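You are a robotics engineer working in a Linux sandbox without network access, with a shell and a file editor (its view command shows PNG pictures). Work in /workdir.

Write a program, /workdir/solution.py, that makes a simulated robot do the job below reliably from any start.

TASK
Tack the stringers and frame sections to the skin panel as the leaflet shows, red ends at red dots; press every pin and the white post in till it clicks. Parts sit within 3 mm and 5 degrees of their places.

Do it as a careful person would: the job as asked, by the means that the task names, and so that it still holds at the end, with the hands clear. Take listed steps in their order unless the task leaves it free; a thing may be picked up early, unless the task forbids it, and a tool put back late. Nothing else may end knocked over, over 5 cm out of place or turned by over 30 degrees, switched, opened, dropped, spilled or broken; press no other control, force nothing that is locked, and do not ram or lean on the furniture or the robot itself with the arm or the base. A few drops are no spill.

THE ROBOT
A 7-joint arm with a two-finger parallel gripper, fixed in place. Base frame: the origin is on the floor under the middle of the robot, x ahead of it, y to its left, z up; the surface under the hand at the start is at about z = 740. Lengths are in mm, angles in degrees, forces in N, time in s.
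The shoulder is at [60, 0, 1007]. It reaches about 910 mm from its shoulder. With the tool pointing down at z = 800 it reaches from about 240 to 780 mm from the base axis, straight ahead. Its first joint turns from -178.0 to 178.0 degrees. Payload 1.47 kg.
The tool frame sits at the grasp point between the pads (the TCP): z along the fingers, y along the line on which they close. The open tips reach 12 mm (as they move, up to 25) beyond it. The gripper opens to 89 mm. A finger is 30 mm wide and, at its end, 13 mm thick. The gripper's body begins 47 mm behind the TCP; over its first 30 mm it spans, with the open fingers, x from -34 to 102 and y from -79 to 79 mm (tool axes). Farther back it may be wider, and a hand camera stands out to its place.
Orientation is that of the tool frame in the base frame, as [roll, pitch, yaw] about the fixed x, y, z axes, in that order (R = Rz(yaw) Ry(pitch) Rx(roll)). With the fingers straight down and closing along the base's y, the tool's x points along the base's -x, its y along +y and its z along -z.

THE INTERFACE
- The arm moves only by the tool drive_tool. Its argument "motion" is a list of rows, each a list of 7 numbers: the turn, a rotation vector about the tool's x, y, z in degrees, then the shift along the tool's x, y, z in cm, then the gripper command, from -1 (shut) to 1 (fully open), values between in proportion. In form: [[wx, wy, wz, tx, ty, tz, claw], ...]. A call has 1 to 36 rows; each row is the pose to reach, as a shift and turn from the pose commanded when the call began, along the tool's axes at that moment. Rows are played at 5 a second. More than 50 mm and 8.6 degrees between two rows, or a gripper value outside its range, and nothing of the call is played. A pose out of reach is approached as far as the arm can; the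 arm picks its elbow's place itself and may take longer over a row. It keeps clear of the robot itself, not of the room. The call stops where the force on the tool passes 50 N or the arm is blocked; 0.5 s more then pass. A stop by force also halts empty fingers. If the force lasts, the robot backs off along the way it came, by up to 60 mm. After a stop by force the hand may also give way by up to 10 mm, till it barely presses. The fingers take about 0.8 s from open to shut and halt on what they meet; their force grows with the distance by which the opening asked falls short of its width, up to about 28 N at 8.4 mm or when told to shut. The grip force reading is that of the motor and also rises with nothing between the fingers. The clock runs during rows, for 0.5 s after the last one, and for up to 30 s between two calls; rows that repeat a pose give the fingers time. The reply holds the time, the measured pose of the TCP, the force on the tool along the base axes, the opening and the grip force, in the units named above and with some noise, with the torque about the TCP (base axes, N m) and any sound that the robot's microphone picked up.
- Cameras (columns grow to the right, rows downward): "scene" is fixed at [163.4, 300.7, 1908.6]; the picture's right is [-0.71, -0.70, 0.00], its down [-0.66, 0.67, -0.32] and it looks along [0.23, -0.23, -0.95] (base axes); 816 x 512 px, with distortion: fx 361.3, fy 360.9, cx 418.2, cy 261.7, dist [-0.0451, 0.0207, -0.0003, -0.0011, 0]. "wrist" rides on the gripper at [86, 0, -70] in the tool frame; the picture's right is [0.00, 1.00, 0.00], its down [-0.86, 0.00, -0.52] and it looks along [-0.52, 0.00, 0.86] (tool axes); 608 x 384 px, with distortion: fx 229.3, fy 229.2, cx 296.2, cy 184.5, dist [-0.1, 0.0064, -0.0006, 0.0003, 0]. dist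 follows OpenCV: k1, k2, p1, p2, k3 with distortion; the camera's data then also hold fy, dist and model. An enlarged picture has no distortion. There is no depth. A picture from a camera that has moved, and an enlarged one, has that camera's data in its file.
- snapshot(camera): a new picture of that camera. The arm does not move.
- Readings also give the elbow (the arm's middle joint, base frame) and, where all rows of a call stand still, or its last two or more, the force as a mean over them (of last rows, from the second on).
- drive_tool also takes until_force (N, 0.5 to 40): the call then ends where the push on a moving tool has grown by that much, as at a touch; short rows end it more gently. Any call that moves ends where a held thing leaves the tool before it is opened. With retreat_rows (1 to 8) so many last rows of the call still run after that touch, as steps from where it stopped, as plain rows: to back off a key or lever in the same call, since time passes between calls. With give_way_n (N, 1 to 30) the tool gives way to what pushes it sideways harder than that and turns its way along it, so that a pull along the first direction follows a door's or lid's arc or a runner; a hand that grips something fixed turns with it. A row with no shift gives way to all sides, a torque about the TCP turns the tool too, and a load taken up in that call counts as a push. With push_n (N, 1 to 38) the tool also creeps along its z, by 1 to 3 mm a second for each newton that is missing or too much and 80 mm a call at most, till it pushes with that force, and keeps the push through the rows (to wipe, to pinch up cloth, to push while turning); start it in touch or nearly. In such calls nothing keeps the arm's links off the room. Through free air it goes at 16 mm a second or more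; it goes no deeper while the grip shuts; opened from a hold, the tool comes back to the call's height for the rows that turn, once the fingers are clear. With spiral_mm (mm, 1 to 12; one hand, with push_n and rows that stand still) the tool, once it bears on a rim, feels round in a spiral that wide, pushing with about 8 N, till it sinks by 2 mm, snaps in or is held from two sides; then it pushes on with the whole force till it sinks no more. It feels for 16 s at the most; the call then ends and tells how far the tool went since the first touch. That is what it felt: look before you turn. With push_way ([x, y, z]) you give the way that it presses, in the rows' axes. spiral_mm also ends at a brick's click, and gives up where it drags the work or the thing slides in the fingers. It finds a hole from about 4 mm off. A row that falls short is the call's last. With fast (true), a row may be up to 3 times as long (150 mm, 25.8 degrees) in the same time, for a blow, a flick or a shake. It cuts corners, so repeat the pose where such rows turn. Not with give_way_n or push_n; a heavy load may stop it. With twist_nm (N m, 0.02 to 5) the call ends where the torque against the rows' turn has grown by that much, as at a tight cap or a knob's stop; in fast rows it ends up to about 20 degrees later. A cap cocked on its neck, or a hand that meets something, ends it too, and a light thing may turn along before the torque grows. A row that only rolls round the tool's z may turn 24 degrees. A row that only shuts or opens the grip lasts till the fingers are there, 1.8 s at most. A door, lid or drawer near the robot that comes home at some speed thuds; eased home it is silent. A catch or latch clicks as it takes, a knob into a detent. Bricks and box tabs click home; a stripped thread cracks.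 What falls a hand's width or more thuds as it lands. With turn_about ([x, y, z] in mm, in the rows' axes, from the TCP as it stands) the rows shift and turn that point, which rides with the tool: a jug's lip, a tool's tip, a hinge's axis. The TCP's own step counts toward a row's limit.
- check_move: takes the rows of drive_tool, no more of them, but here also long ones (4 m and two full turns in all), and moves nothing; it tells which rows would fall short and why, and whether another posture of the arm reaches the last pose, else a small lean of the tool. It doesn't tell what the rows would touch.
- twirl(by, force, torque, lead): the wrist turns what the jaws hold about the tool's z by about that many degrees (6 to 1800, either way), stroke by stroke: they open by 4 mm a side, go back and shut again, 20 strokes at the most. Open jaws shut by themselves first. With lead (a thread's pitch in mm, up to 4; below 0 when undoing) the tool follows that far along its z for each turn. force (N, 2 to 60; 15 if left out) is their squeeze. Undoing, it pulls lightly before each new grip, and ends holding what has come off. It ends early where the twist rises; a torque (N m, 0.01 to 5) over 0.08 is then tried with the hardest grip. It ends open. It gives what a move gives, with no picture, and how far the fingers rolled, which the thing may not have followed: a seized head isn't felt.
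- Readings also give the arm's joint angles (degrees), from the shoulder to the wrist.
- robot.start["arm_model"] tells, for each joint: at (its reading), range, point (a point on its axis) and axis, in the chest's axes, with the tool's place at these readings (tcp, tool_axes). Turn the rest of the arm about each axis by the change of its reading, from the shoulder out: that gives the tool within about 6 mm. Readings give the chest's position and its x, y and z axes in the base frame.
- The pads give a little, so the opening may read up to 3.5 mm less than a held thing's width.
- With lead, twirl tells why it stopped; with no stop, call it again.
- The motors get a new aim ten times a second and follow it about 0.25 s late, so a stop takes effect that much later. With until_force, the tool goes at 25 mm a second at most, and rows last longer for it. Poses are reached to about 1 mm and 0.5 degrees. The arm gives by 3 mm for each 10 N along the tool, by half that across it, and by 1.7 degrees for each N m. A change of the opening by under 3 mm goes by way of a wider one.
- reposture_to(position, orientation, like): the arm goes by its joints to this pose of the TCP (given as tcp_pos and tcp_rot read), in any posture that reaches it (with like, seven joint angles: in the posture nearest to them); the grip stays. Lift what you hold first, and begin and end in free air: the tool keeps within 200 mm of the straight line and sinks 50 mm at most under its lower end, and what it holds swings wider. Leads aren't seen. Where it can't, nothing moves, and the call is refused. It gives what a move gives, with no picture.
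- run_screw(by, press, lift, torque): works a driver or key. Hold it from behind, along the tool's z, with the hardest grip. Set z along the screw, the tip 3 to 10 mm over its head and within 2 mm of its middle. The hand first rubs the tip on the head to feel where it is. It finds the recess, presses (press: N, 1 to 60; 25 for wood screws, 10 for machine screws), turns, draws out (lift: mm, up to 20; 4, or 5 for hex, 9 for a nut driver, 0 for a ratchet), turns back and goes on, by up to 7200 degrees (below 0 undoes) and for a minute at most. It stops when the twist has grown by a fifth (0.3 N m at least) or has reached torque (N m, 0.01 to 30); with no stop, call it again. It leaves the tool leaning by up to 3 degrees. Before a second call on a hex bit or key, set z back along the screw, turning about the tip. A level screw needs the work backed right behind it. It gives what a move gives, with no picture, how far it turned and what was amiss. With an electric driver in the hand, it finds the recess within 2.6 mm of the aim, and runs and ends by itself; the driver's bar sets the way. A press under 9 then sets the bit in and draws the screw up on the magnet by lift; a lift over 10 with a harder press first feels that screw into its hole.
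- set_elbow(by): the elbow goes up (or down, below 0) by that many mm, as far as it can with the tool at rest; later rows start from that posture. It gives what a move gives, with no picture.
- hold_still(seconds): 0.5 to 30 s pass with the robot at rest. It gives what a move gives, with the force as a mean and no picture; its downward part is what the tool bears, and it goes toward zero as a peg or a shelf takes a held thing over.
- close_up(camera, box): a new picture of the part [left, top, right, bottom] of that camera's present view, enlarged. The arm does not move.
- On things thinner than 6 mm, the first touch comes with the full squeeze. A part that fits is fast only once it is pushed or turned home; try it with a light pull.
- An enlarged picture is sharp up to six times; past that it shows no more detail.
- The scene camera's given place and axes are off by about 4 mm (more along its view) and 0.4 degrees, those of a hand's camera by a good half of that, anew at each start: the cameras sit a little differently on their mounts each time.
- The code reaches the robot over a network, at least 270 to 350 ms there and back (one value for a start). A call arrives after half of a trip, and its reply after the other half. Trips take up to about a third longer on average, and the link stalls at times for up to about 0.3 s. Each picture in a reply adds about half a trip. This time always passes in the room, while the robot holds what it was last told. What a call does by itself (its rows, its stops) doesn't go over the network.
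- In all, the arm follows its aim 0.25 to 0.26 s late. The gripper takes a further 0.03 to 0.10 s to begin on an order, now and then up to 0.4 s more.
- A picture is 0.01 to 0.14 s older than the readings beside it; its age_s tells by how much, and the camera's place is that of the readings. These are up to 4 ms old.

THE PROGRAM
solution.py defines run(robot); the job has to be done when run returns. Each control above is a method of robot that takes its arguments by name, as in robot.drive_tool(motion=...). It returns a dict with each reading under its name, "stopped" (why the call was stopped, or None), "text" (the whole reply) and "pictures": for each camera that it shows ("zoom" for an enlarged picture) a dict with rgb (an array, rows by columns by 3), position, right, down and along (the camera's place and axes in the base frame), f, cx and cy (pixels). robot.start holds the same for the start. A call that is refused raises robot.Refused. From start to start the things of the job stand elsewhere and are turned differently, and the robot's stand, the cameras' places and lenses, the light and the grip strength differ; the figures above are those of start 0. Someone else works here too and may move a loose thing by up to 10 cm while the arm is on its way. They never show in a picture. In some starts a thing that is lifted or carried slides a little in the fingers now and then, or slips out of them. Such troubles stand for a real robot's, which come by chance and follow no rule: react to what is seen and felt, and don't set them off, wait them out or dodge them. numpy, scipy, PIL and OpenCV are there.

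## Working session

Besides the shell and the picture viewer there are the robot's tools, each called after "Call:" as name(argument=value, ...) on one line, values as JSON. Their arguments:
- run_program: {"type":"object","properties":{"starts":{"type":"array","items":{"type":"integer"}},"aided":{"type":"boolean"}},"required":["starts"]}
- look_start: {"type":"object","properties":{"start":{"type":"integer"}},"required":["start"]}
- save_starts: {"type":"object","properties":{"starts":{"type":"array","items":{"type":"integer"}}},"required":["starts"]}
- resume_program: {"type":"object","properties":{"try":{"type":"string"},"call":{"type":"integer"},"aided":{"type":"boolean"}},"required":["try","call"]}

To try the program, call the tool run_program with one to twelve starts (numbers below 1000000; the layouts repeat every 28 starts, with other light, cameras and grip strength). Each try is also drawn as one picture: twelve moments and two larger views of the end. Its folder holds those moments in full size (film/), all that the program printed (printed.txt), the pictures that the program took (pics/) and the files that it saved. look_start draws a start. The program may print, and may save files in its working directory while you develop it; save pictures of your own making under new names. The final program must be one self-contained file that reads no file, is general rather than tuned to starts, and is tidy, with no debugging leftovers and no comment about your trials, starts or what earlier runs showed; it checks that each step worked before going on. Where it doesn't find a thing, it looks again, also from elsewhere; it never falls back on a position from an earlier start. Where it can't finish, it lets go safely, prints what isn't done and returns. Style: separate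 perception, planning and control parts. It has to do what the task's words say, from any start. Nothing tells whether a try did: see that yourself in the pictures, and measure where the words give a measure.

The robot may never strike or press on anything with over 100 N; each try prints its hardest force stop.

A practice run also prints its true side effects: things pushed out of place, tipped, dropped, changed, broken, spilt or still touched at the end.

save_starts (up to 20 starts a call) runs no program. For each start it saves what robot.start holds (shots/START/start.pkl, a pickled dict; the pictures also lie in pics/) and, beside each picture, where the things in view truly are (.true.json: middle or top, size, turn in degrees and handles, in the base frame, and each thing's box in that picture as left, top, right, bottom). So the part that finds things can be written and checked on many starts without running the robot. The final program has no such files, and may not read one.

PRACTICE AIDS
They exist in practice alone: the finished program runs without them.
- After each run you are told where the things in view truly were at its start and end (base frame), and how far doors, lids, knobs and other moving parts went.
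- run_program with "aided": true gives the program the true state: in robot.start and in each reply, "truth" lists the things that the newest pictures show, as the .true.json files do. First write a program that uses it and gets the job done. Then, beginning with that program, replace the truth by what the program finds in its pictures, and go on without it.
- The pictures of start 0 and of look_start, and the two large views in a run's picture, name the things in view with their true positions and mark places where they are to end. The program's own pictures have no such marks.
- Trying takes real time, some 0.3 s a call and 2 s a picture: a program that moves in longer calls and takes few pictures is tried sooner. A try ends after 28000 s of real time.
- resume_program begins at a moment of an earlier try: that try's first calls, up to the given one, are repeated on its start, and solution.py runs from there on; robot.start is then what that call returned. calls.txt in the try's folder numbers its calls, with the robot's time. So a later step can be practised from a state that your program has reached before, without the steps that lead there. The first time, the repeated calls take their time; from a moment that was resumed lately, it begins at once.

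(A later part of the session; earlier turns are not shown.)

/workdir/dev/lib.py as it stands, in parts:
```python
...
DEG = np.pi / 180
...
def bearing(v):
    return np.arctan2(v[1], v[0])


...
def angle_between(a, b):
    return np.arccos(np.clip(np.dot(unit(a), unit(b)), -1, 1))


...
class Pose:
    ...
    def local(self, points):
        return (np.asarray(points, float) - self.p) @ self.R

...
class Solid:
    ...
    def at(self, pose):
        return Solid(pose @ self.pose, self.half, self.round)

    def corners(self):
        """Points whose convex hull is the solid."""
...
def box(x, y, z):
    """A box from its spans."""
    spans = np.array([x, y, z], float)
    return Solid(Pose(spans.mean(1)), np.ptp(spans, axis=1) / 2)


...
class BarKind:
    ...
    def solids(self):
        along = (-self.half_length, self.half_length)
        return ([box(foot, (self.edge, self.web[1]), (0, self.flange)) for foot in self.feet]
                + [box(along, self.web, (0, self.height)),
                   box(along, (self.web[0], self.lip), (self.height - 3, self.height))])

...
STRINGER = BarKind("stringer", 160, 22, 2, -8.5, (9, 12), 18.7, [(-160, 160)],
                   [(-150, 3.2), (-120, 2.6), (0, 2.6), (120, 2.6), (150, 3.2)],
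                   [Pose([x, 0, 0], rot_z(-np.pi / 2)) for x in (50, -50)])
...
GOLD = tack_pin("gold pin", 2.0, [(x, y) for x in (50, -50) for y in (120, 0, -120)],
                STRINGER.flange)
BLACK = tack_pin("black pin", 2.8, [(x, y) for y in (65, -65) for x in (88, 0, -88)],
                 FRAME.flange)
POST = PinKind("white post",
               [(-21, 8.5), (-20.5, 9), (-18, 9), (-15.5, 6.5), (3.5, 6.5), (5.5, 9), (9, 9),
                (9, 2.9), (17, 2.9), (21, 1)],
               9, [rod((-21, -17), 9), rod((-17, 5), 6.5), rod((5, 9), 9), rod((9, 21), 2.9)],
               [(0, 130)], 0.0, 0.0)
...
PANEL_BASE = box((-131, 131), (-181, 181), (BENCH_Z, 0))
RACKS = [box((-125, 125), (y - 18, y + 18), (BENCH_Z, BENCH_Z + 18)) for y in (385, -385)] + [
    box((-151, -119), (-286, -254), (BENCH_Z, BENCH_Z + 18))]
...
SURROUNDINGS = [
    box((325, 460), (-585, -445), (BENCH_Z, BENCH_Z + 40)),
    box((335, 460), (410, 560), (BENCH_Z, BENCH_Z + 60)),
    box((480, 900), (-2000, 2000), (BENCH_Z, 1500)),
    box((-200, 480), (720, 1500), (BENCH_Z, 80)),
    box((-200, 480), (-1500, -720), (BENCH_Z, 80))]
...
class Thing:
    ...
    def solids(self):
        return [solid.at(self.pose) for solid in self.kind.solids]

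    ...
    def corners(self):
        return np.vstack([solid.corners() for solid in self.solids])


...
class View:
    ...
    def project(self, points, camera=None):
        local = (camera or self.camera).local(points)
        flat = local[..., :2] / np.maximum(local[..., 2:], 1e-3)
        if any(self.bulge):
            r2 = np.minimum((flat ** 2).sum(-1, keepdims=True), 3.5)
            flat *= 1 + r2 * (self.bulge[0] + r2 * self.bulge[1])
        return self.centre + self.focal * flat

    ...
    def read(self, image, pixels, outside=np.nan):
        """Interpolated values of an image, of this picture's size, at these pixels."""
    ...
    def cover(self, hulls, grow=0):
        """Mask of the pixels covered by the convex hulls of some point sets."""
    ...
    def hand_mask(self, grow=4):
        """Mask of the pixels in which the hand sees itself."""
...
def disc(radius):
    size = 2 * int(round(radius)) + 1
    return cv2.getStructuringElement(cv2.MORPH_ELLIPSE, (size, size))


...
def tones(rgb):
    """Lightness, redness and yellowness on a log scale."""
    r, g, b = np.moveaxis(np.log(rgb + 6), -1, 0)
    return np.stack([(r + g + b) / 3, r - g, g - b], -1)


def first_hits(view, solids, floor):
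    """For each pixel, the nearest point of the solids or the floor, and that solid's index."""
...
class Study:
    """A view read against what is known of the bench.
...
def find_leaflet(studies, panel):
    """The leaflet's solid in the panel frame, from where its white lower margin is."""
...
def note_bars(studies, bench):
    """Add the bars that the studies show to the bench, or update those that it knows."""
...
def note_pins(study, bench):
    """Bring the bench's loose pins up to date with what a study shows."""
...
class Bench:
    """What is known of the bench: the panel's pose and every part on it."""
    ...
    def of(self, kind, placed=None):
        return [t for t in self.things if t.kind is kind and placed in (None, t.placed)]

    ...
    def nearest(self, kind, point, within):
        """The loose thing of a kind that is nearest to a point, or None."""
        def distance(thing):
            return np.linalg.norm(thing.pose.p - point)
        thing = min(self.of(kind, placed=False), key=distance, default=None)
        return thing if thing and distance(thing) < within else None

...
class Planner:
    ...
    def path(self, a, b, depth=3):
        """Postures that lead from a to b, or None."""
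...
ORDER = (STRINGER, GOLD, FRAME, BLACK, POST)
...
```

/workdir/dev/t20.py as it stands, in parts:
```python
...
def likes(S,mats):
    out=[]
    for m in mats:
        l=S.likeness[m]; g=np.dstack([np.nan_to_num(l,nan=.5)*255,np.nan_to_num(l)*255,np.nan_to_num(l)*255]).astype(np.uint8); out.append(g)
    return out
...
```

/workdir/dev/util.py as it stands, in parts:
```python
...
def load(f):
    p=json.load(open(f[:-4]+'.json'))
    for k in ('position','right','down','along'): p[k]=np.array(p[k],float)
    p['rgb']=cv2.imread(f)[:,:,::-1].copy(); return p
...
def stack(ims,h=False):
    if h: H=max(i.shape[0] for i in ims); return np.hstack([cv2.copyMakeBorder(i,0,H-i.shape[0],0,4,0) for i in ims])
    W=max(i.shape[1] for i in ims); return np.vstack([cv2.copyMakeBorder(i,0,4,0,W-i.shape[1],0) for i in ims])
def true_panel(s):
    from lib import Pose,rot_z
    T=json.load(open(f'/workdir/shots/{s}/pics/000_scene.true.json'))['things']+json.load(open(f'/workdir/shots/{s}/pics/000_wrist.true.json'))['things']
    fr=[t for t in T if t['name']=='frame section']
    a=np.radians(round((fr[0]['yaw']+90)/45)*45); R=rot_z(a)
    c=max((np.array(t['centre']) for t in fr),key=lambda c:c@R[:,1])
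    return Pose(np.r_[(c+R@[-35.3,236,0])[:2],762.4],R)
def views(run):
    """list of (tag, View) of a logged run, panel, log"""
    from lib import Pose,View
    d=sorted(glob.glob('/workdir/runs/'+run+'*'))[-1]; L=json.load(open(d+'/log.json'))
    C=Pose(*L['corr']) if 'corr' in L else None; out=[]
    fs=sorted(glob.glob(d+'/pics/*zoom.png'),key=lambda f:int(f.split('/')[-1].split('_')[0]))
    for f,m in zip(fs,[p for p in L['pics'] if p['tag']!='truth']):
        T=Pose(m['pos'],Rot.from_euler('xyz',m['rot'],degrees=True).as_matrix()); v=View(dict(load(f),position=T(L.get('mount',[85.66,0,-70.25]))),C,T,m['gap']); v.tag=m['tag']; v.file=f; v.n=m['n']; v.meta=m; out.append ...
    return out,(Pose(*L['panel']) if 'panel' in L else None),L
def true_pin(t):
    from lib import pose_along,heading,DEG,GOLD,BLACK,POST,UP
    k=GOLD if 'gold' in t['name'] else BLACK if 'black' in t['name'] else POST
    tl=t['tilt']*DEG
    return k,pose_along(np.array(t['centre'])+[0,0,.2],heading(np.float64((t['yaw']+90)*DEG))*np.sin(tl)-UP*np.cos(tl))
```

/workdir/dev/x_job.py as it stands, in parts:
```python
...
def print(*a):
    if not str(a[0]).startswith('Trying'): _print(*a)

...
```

View /workdir/pics/a.png

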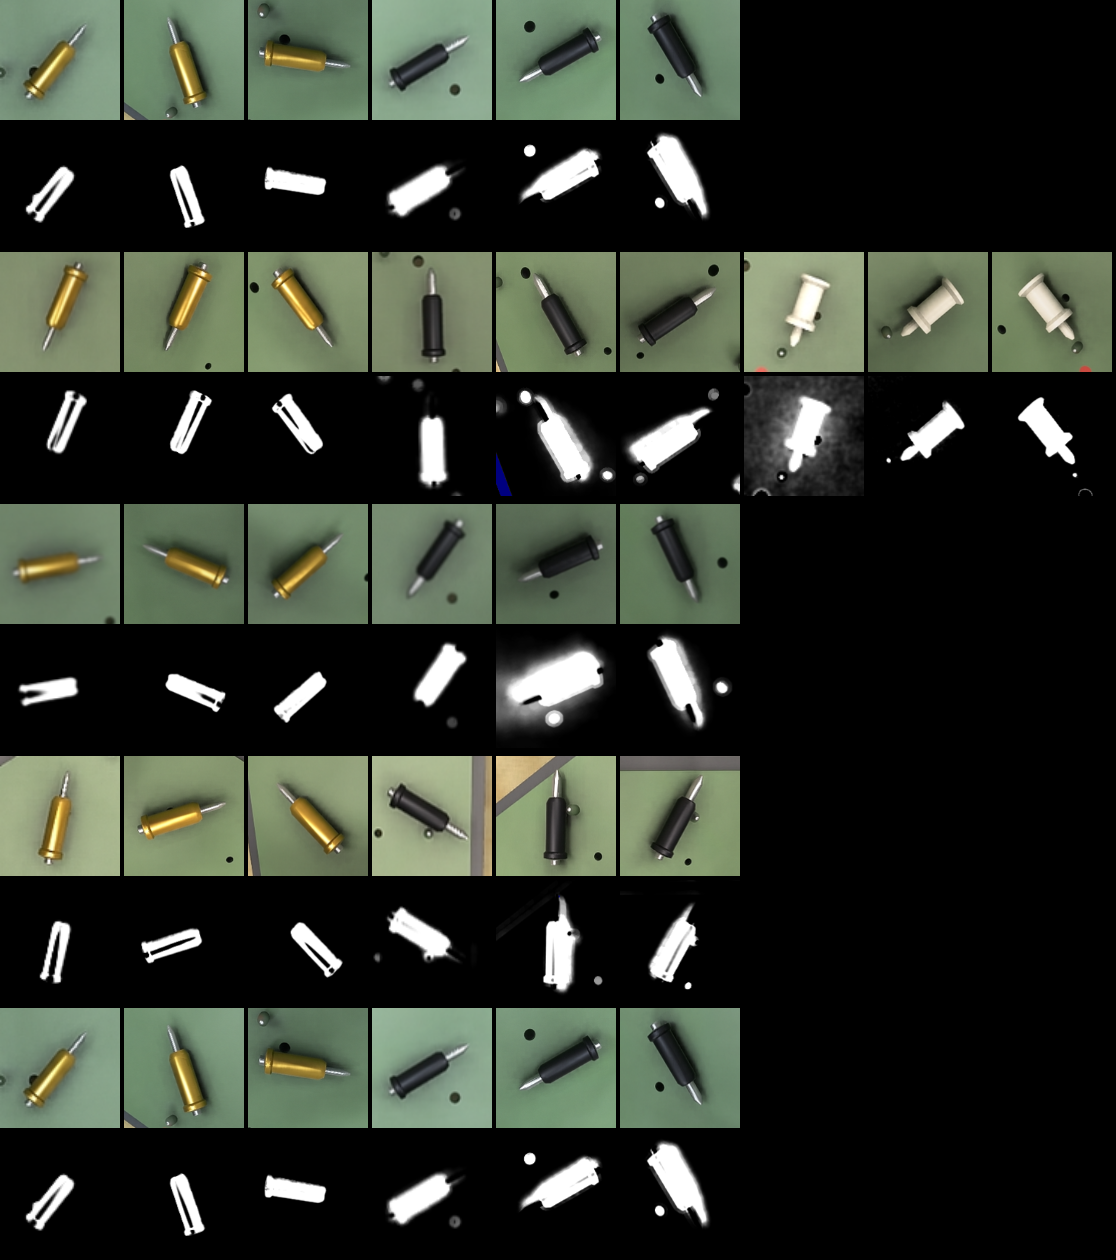

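```bash
cd /workdir; python3 - <<'P'
import re
s=open('dev/util.py').read()
s=s.replace("d=sorted(glob.glob('/workdir/runs/'+run+'*'))[-1]; L=","d=(glob.glob('/workdir/runs/'+run) or sorted(glob.glob('/workdir/runs/'+run+'*')))[-1]; L=")
open('dev/util.py','w').write(s)
P
cat > dev/t21.py <<'P'
import sys; sys.path.insert(0,'dev')
from lib import *; from util import *
rows=[]
for run in ('042_start3','042_start6'):
    V,P,L=views(run); C=[v for v in V if v.tag=='case' and 'case' in v.meta and v.meta['case']['name'] in('stringer','frame section')]
    for i in range(0,len(C),4):
        rows.append(stack([cv2.resize(v.rgb.astype(np.uint8)[...,::-1].copy(),(400,253)) for v in C[i+1:i+4]],True))
cv2.imwrite('pics/a.png',stack(rows[:4])); cv2.imwrite('pics/b.png',stack(rows[4:])); print(C[0].rgb.shape)
P
python3 dev/t21.py; grep -o "survey[^;]*;" runs/021_*/notes.txt runs/020_*/notes.txt | head -20
```

```text
(384, 608, 3)
runs/021_start0/notes.txt:survey s2 g6 f2 b6 w1 @48;
runs/021_start1/notes.txt:survey s2 g5 f2 b6 w1 @48;
runs/021_start1/notes.txt:survey s0 g1 f2 b5 w1 @767;
runs/021_start1/notes.txt:survey s0 g1 f2 b6 w1 @1129;
runs/021_start1/notes.txt:survey s0 g2 f2 b5 w1 @1573;
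runs/021_start2/notes.txt:survey s2 g5 f2 b6 w1 @48;
runs/021_start2/notes.txt:survey s0 g1 f2 b6 w0 @376;
runs/021_start2/notes.txt:survey s0 g0 f0 b3 w1 @922;
runs/021_start2/notes.txt:survey s0 g0 f0 b3 w0 @993;
runs/021_start2/notes.txt:survey s0 g0 f0 b6 w1 @1061;
runs/021_start6/notes.txt:survey s2 g4 f2 b5 w1 @48;
runs/021_start6/notes.txt:survey s0 g0 f2 b6 w1 @400;
runs/021_start6/notes.txt:survey s0 g0 f2 b6 w1 @431;
runs/021_start6/notes.txt:survey s0 g0 f2 b6 w1 @462;
runs/021_start7/notes.txt:survey s2 g5 f2 b6 w1 @48;
runs/021_start7/notes.txt:survey s0 g0 f2 b5 w2 @337;
runs/021_start7/notes.txt:survey s0 g0 f2 b6 w1 @369;
runs/021_start7/notes.txt:survey s0 g0 f2 b6 w1 @400;
runs/021_start8/notes.txt:survey s2 g5 f2 b6 w1 @48;
runs/021_start8/notes.txt:survey s0 g6 f2 b7 w1 @121;
```

View /workdir/pics/a.png

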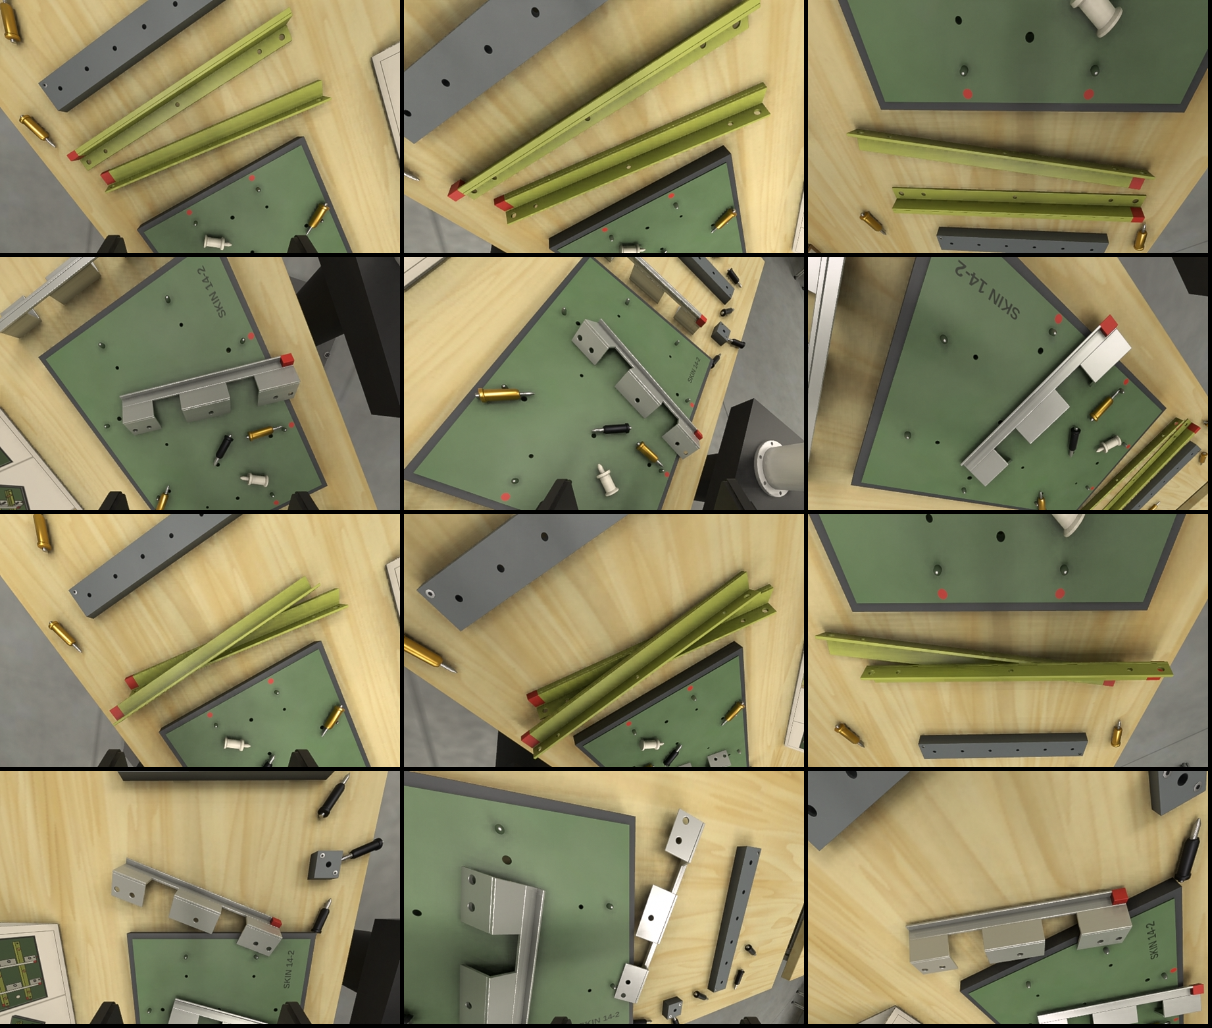

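View /workdir/pics/b.png

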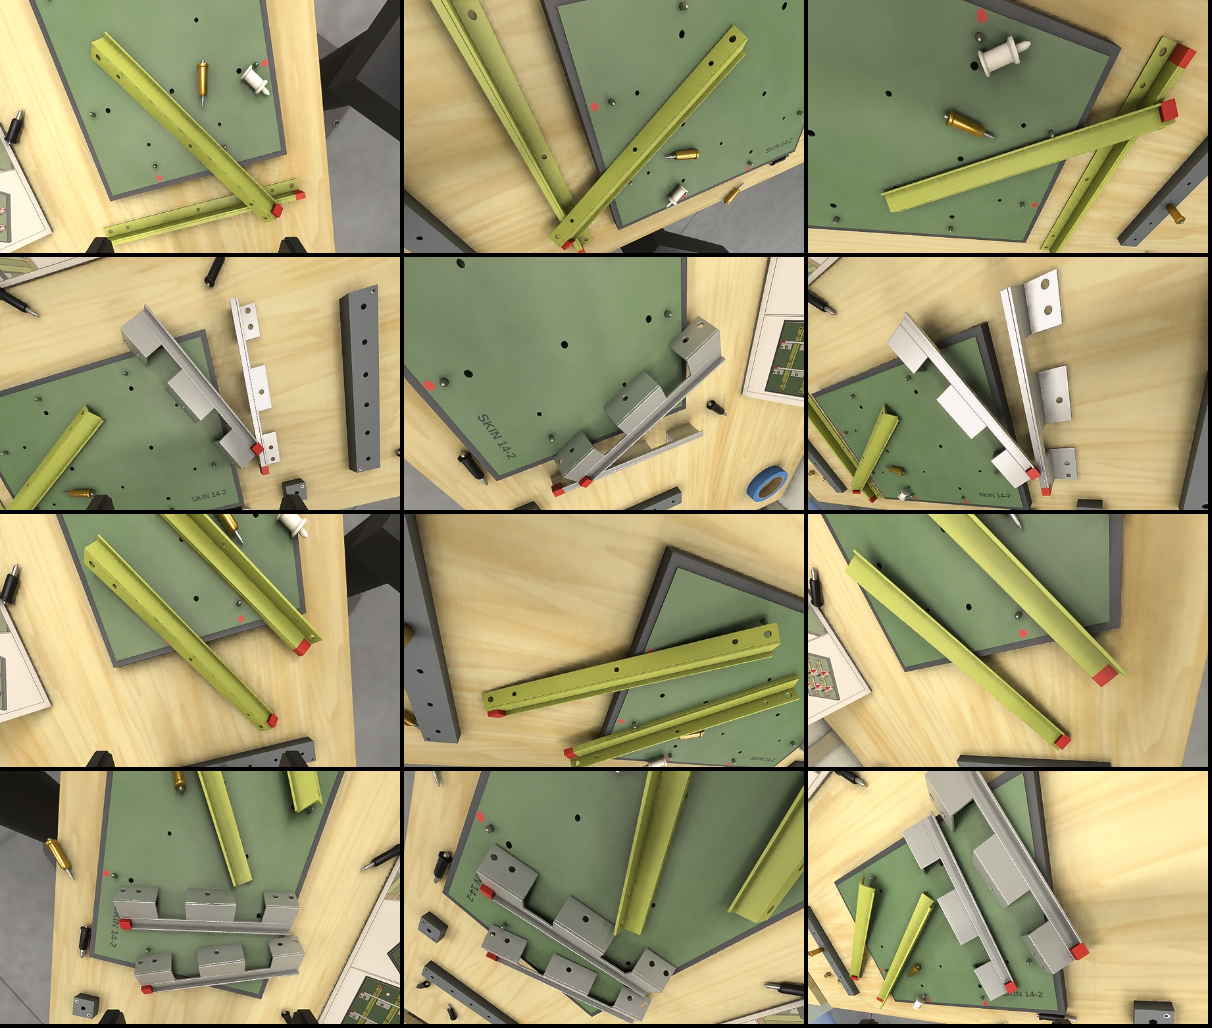

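```bash
cd /workdir; cat > dev/t22.py <<'P'
# collect labelled tones relative to wood
import sys; sys.path.insert(0,'dev')
from lib import *; from util import *; from t20 import bench_of
import pickle
out={}
def add(run,name,t): out.setdefault((run,name),[]).append(t[np.random.default_rng(0).permutation(len(t))[:400]])
for run in ('021_start0','021_start1','021_start2','021_start6','021_start7','021_start8','020_start3','042_start33'):
    V,P,L=views(run); B=Bench(P); Vs=[v for v in V if v.tag=='survey'][:10] or V[6:16]
    S=[Study(v,B) for v in Vs]; B.leaflet=find_leaflet(S,P); note_bars(S,B)
    for v in Vs: note_pins(Study(v,B),B)
    print(run,B.wood.round(2),[len(B.of(k)) for k in ORDER],flush=True)
    for v in Vs:
        s=Study(v,B); tone=tones(cv2.GaussianBlur(v.rgb,(0,0),.7))-B.wood
        er=lambda m,r=2:cv2.erode(m.astype(np.uint8),disc(r))>0
        hand=v.hand_mask(8); every=v.cover([x.corners() for t in B.things for x in t.solids],3)|hand
        for k in ORDER:
            ts=[t for t in B.of(k) if t.score>.7]
            if isinstance(k,BarKind): m=er(v.cover([x.corners() for t in ts for x in t.solids if k is STRINGER or x.half[0]<100 or x.half[2]<5]))&~v.cover([box((-k.half_length-3,-k.half_length+20),(-12,32),(0,42)).at(t.pose).corners() for t in ts])
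            else: m=er(v.cover([t.solids[1].corners() for t in ts]),1)
            add(run,k.name,tone[m&~hand])
        fx=[x.at(P) for x in RACKS+[PANEL_BASE,B.leaflet]+SURROUNDINGS[:2]]
        pts,which=first_hits(v,fx,B.top); x,y,z=np.moveaxis(P.local(pts),-1,0)
        add(run,'wood',tone[er((which<0)&(abs(y)<640)&(x>-190)&(x<460),4)&~every])
        add(run,'skin',tone[er((which==3)&(abs(x)<125)&(abs(y)<175),3)&~every])
        add(run,'base',tone[er((which==3)&~((abs(x)<125)&(abs(y)<175)),2)&~every])
        add(run,'rack',tone[er((which>=0)&(which<3),2)&~every])
pickle.dump({k:np.vstack(v) for k,v in out.items()},open('/tmp/tones.pkl','wb'))
P
python3 dev/t22.py; cat > dev/t23.py <<'P'
import pickle,numpy as np,cv2
D=pickle.load(open('/tmp/tones.pkl','rb'))
col={'wood':(120,190,230),'skin':(0,160,0),'base':(120,0,120),'rack':(200,120,0),'stringer':(0,255,180),'frame section':(255,255,0),'gold pin':(0,90,255),'black pin':(255,80,255),'white post':(255,255,255)}
ims=[]
for a,b,ra,rb in ((1,2,(-.45,.4),(-.6,1.2)),(0,2,(-2.4,.5),(-.6,1.2)),(0,1,(-2.4,.5),(-.45,.4))):
    im=np.zeros((600,520,3),np.uint8)
    f=lambda t:(((t[:,a]-ra[0])/(ra[1]-ra[0])*519).clip(0,519).astype(int),((rb[1]-t[:,b])/(rb[1]-rb[0])*599).clip(0,599).astype(int))
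    for g in np.arange(-3,3,.1 if ra[0]>-1 else .5):
        t=np.zeros((1,3)); t[0,a]=g; u=f(t)[0][0]; im[:,u]=50; cv2.putText(im,'%.1f'%g,(u,595),0,.35,(200,200,200))
    for g in np.arange(-3,3,.1):
        t=np.zeros((1,3)); t[0,b]=g; v=f(t)[1][0]; im[v]=50; cv2.putText(im,'%.1f'%g,(0,v),0,.35,(200,200,200))
    pts=[(n,t[:500]) for (r,n),t in D.items() if len(t)]
    for i in range(10):
        for n,t in pts:
            t=D_=t[i::10]
            u,v=f(t); im[v,u]=col[n]
    ims.append(im)
cv2.imwrite('pics/a.png',np.hstack(ims))
np.set_printoptions(precision=2,suppress=True)
for n in col:
    t=np.vstack([v for (r,m),v in D.items() if m==n]); print(n,len(t),*np.percentile(t,[3,50,97],axis=0).T)
P
python3 dev/t23.py
```

```text
021_start0 [5.13 0.09 0.32] [2, 6, 2, 6, 1]
021_start1 [5.19 0.1  0.31] [2, 5, 2, 6, 1]
021_start2 [5.27 0.09 0.33] [2, 5, 2, 6, 1]
021_start6 [5.24 0.11 0.33] [2, 4, 2, 5, 1]
021_start7 [5.18 0.07 0.28] [2, 5, 2, 6, 1]
021_start8 [5.36 0.14 0.35] [2, 5, 2, 6, 1]
020_start3 [4.67 0.12 0.4 ] [2, 5, 2, 6, 1]
042_start33 [5.37 0.04 0.26] [2, 5, 2, 6, 1]
wood 32000 [-0.28  0.01  0.13] [-0.06 -0.    0.04] [-0.04 -0.    0.08]
skin 26205 [-0.49 -0.37 -0.22] [-0.3  -0.25 -0.21] [-0.1  -0.04  0.03]
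base 26800 [-1.61 -0.67 -0.52] [-0.13 -0.1  -0.06] [-0.34 -0.3  -0.08]
rack 30400 [-1.22 -0.36 -0.26] [-0.14 -0.12 -0.07] [-0.33 -0.3  -0.15]
stringer 19555 [-1.3  -0.26 -0.03] [-0.14 -0.12 -0.09] [0.13 0.29 0.64]
frame section 18464 [-0.74  0.06  0.35] [-0.13 -0.08 -0.02] [-0.32 -0.26 -0.01]
gold pin 14143 [-1.05 -0.59  0.12] [-0.06  0.14  0.22] [-0.08  0.47  0.82]
black pin 16821 [-1.91 -1.33 -0.37] [-0.1  -0.05  0.04] [-0.34 -0.21  0.05]
white post 4211 [-0.25  0.19  0.37] [-0.12 -0.05 -0.03] [-0.26 -0.22 -0.13]
```

View /workdir/pics/a.png

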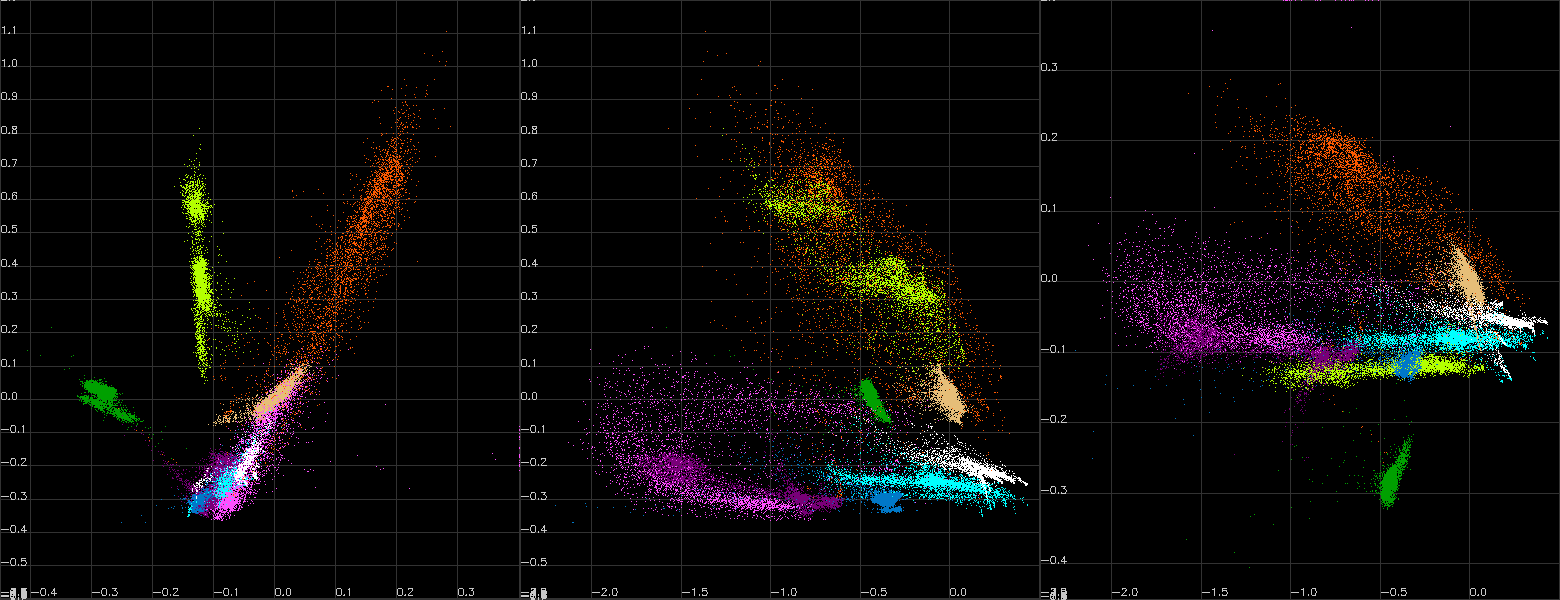

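```bash
cd /workdir; ls shots | tr '\n' ' '; cat > dev/t24.py <<'P'
import sys; sys.path.insert(0,'dev')
from lib import *; from util import *
def truth_pins(s):
    T=json.load(open(f'/workdir/shots/{s}/pics/000_scene.true.json'))['things']+json.load(open(f'/workdir/shots/{s}/pics/000_wrist.true.json'))['things']
    out=[]
    for t in T:
        if ('pin' in t['name'] or 'post' in t['name']) and 'tilt' in t and 'rack' not in t['name'] and all(np.linalg.norm(np.array(t['centre'])-o['centre'])>3 for o in out): out.append(t)
    return out
if __name__=='__main__':
  for s in range(14):
    try: P=true_panel(s)
    except Exception as e: print(s,'no',e); continue
    T=truth_pins(s)
    print(s,P.p[:2].round(),int(bearing(P.axis)/DEG),len(T),[(t['name'][0],*P.local(t['centre']).round().astype(int).tolist(),t['tilt']) for t in T if abs(t['tilt']-88)>4])
P
python3 dev/t24.py; python3 -c "
import json
print([ (t['name'],t.get('tilt')) for t in json.load(open('/workdir/shots/1/pics/000_scene.true.json'))['things']])"
```

```text
0 1 10 11 12 13 2 28 3 34 35 4 5 56 6 7 8 9 0 [441. -73.] 0 12 []
1 [476.  33.] 0 12 []
2 [582. -73.] 0 12 []
3 [441.  69.] 0 12 []
4 [441. -73.] 0 12 []
5 [476. 104.] 0 12 []
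6 [413. 310.] 45 12 [('g', 21, 385, 6, 0)]
7 [476.  33.] 0 12 [('g', -148, 122, -6, 53)]
8 [ 476. -108.] 0 12 []
9 [ 441. -144.] 0 12 []
10 [413. 310.] 45 12 []
11 [476.  33.] 0 12 []
12 [512.  69.] 0 12 []
13 [441.  69.] 0 12 []
[('stringer', 0), ('frame section', 0), ('stringer', 0), ('frame section', 0), ('gold tack pin', 87), ('gold tack pin', 87), ('gold tack pin', 87), ('gold tack pin', 87), ('gold tack pin', 88), ('gold tack pin', 87), ('black tack pin', 87), ('black tack pin', 87), ('black tack pin', 88), ('black tack pin', 87), ('black tack pin', 87), ('black tack pin', 87)]
```

```bash
cd /workdir; cat > dev/t25.py <<'P'
# survey check against the truth
import sys; sys.path.insert(0,'dev')
from lib import *; from util import *; from t24 import truth_pins; from t20 import likes
import time
from multiprocessing import Pool
cv2.setNumThreads(1)
def one(run):
    V,P,L=views(run); B=Bench(P); Vs=[v for v in V if v.tag=='survey'][:10] or V[6:16]; t0=time.time()
    S=[Study(v,B) for v in Vs]; B.leaflet=find_leaflet(S,P); note_bars(S,B)
    for v in Vs: note_pins(Study(v,B),B)
    T=[true_pin(t) for t in truth_pins(int(run.split('start')[1])%28)]; txt=[]; ims=[]; errs=[]
    def show(k,p):
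        for v in Vs:
            uv=v.project(p); h,w=v.rgb.shape[:2]
            if 10<uv[0]<w-10 and 10<uv[1]<h-10 and v.camera.local(p)[2]>0:
                crop=lambda a:cv2.resize(cv2.getRectSubPix(a,(80,80),tuple(map(float,uv))),(120,120))
                ims.append(stack([crop(v.rgb.astype(np.uint8)[...,::-1].copy()),crop(likes(Study(v,B),[k])[0])]))
    for k,pose in T:
        t=B.nearest(k,pose.p,12)
        if t is None: txt.append(f'miss {k.name[0]} {P.local(pose.p).round()}'); show(k,pose.p)
        else:
            errs.append(t.score)
            if angle_between(t.pose.axis,pose.axis)>20*DEG or np.linalg.norm(t.pose.p-pose.p)>4: txt.append(f'off {k.name[0]} {P.local(pose.p).round()} {np.linalg.norm(t.pose.p-pose.p):.0f}mm {angle_between(t.pose.axis,pose.axis)/DEG:.0f}deg s{t.score:.2f}')
    for t in B.things:
        if t.kind in(GOLD,BLACK) and all(k is not t.kind or np.linalg.norm(p.p-t.pose.p)>12 for k,p in T): txt.append(f'ghost {t.kind.name[0]} {P.local(t.pose.p).round()} s{t.score:.2f}'); show(t.kind,t.pose.p)
    print(run,[len(B.of(k)) for k in ORDER],'post',[round(t.score,2) for t in B.of(POST)],'minscore %.2f'%min(errs),txt,'%.0fs'%(time.time()-t0),flush=True)
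    return ims
runs=sys.argv[1:] or ['021_start0','021_start1','021_start2','021_start6','021_start7','021_start8','020_start3','042_start33','017_start10','017_start5']
with Pool(2) as p: ims=sum(p.map(one,runs,1),[])
if ims: cv2.imwrite('pics/a.png',stack([stack(ims[i:i+10],True) for i in range(0,len(ims),10)]))
P
OMP_NUM_THREADS=1 python3 dev/t25.py
```

```text
021_start0 [2, 6, 2, 6, 1] post [np.float64(0.78)] minscore 0.79 ['off b [ -66. -423.  -16.] 5mm 7deg s0.89'] 8s
021_start1 [2, 5, 2, 6, 1] post [np.float64(0.94)] minscore 0.67 ['miss g [127. 414. -16.]'] 10s
021_start2 [2, 5, 2, 6, 1] post [np.float64(0.91)] minscore 0.71 ['miss g [228. 403. -16.]', 'off b [ -84. -216.  -16.] 1mm 175deg s0.93'] 11s
021_start6 [2, 4, 2, 5, 1] post [np.float64(0.93)] minscore 0.90 ['miss g [173. 480. -15.]', 'miss g [ 22. 384.   7.]', 'miss b [ -46. -491.  -15.]', 'ghost g [-139.  176.  -16.] s0.82'] 11s
021_start7 [2, 5, 2, 6, 1] post [np.float64(0.89)] minscore 0.73 ['miss g [-148.  122.   -6.]', 'off b [ 175. -163.  -16.] 1mm 175deg s0.87'] 12s
021_start8 [2, 5, 2, 6, 1] post [np.float64(0.94)] minscore 0.86 ['miss g [-186.  355.  -16.]', 'miss g [-75. 437. -16.]', 'off g [-109.  466.  -16.] 1mm 174deg s0.90', 'ghost g [-181.  368.   14.] s0.72'] 11s
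020_start3 [2, 5, 2, 6, 1] post [np.float64(0.93)] minscore 0.87 ['miss g [221. 364. -16.]'] 12s
042_start33 [2, 5, 2, 6, 1] post [np.float64(0.88)] minscore 0.85 ['miss g [ 93. 431. -16.]'] 13s
017_start10 [2, 5, 2, 6, 1] post [np.float64(0.98)] minscore 0.83 ['miss g [-152.  505.  -16.]'] 10s
017_start5 [2, 5, 2, 6, 1] post [np.float64(0.75)] minscore 0.78 ['miss g [-169.  321.  -16.]', 'miss g [-30. 497. -16.]', 'ghost g [-170.  323.   23.] s0.74'] 13s
```

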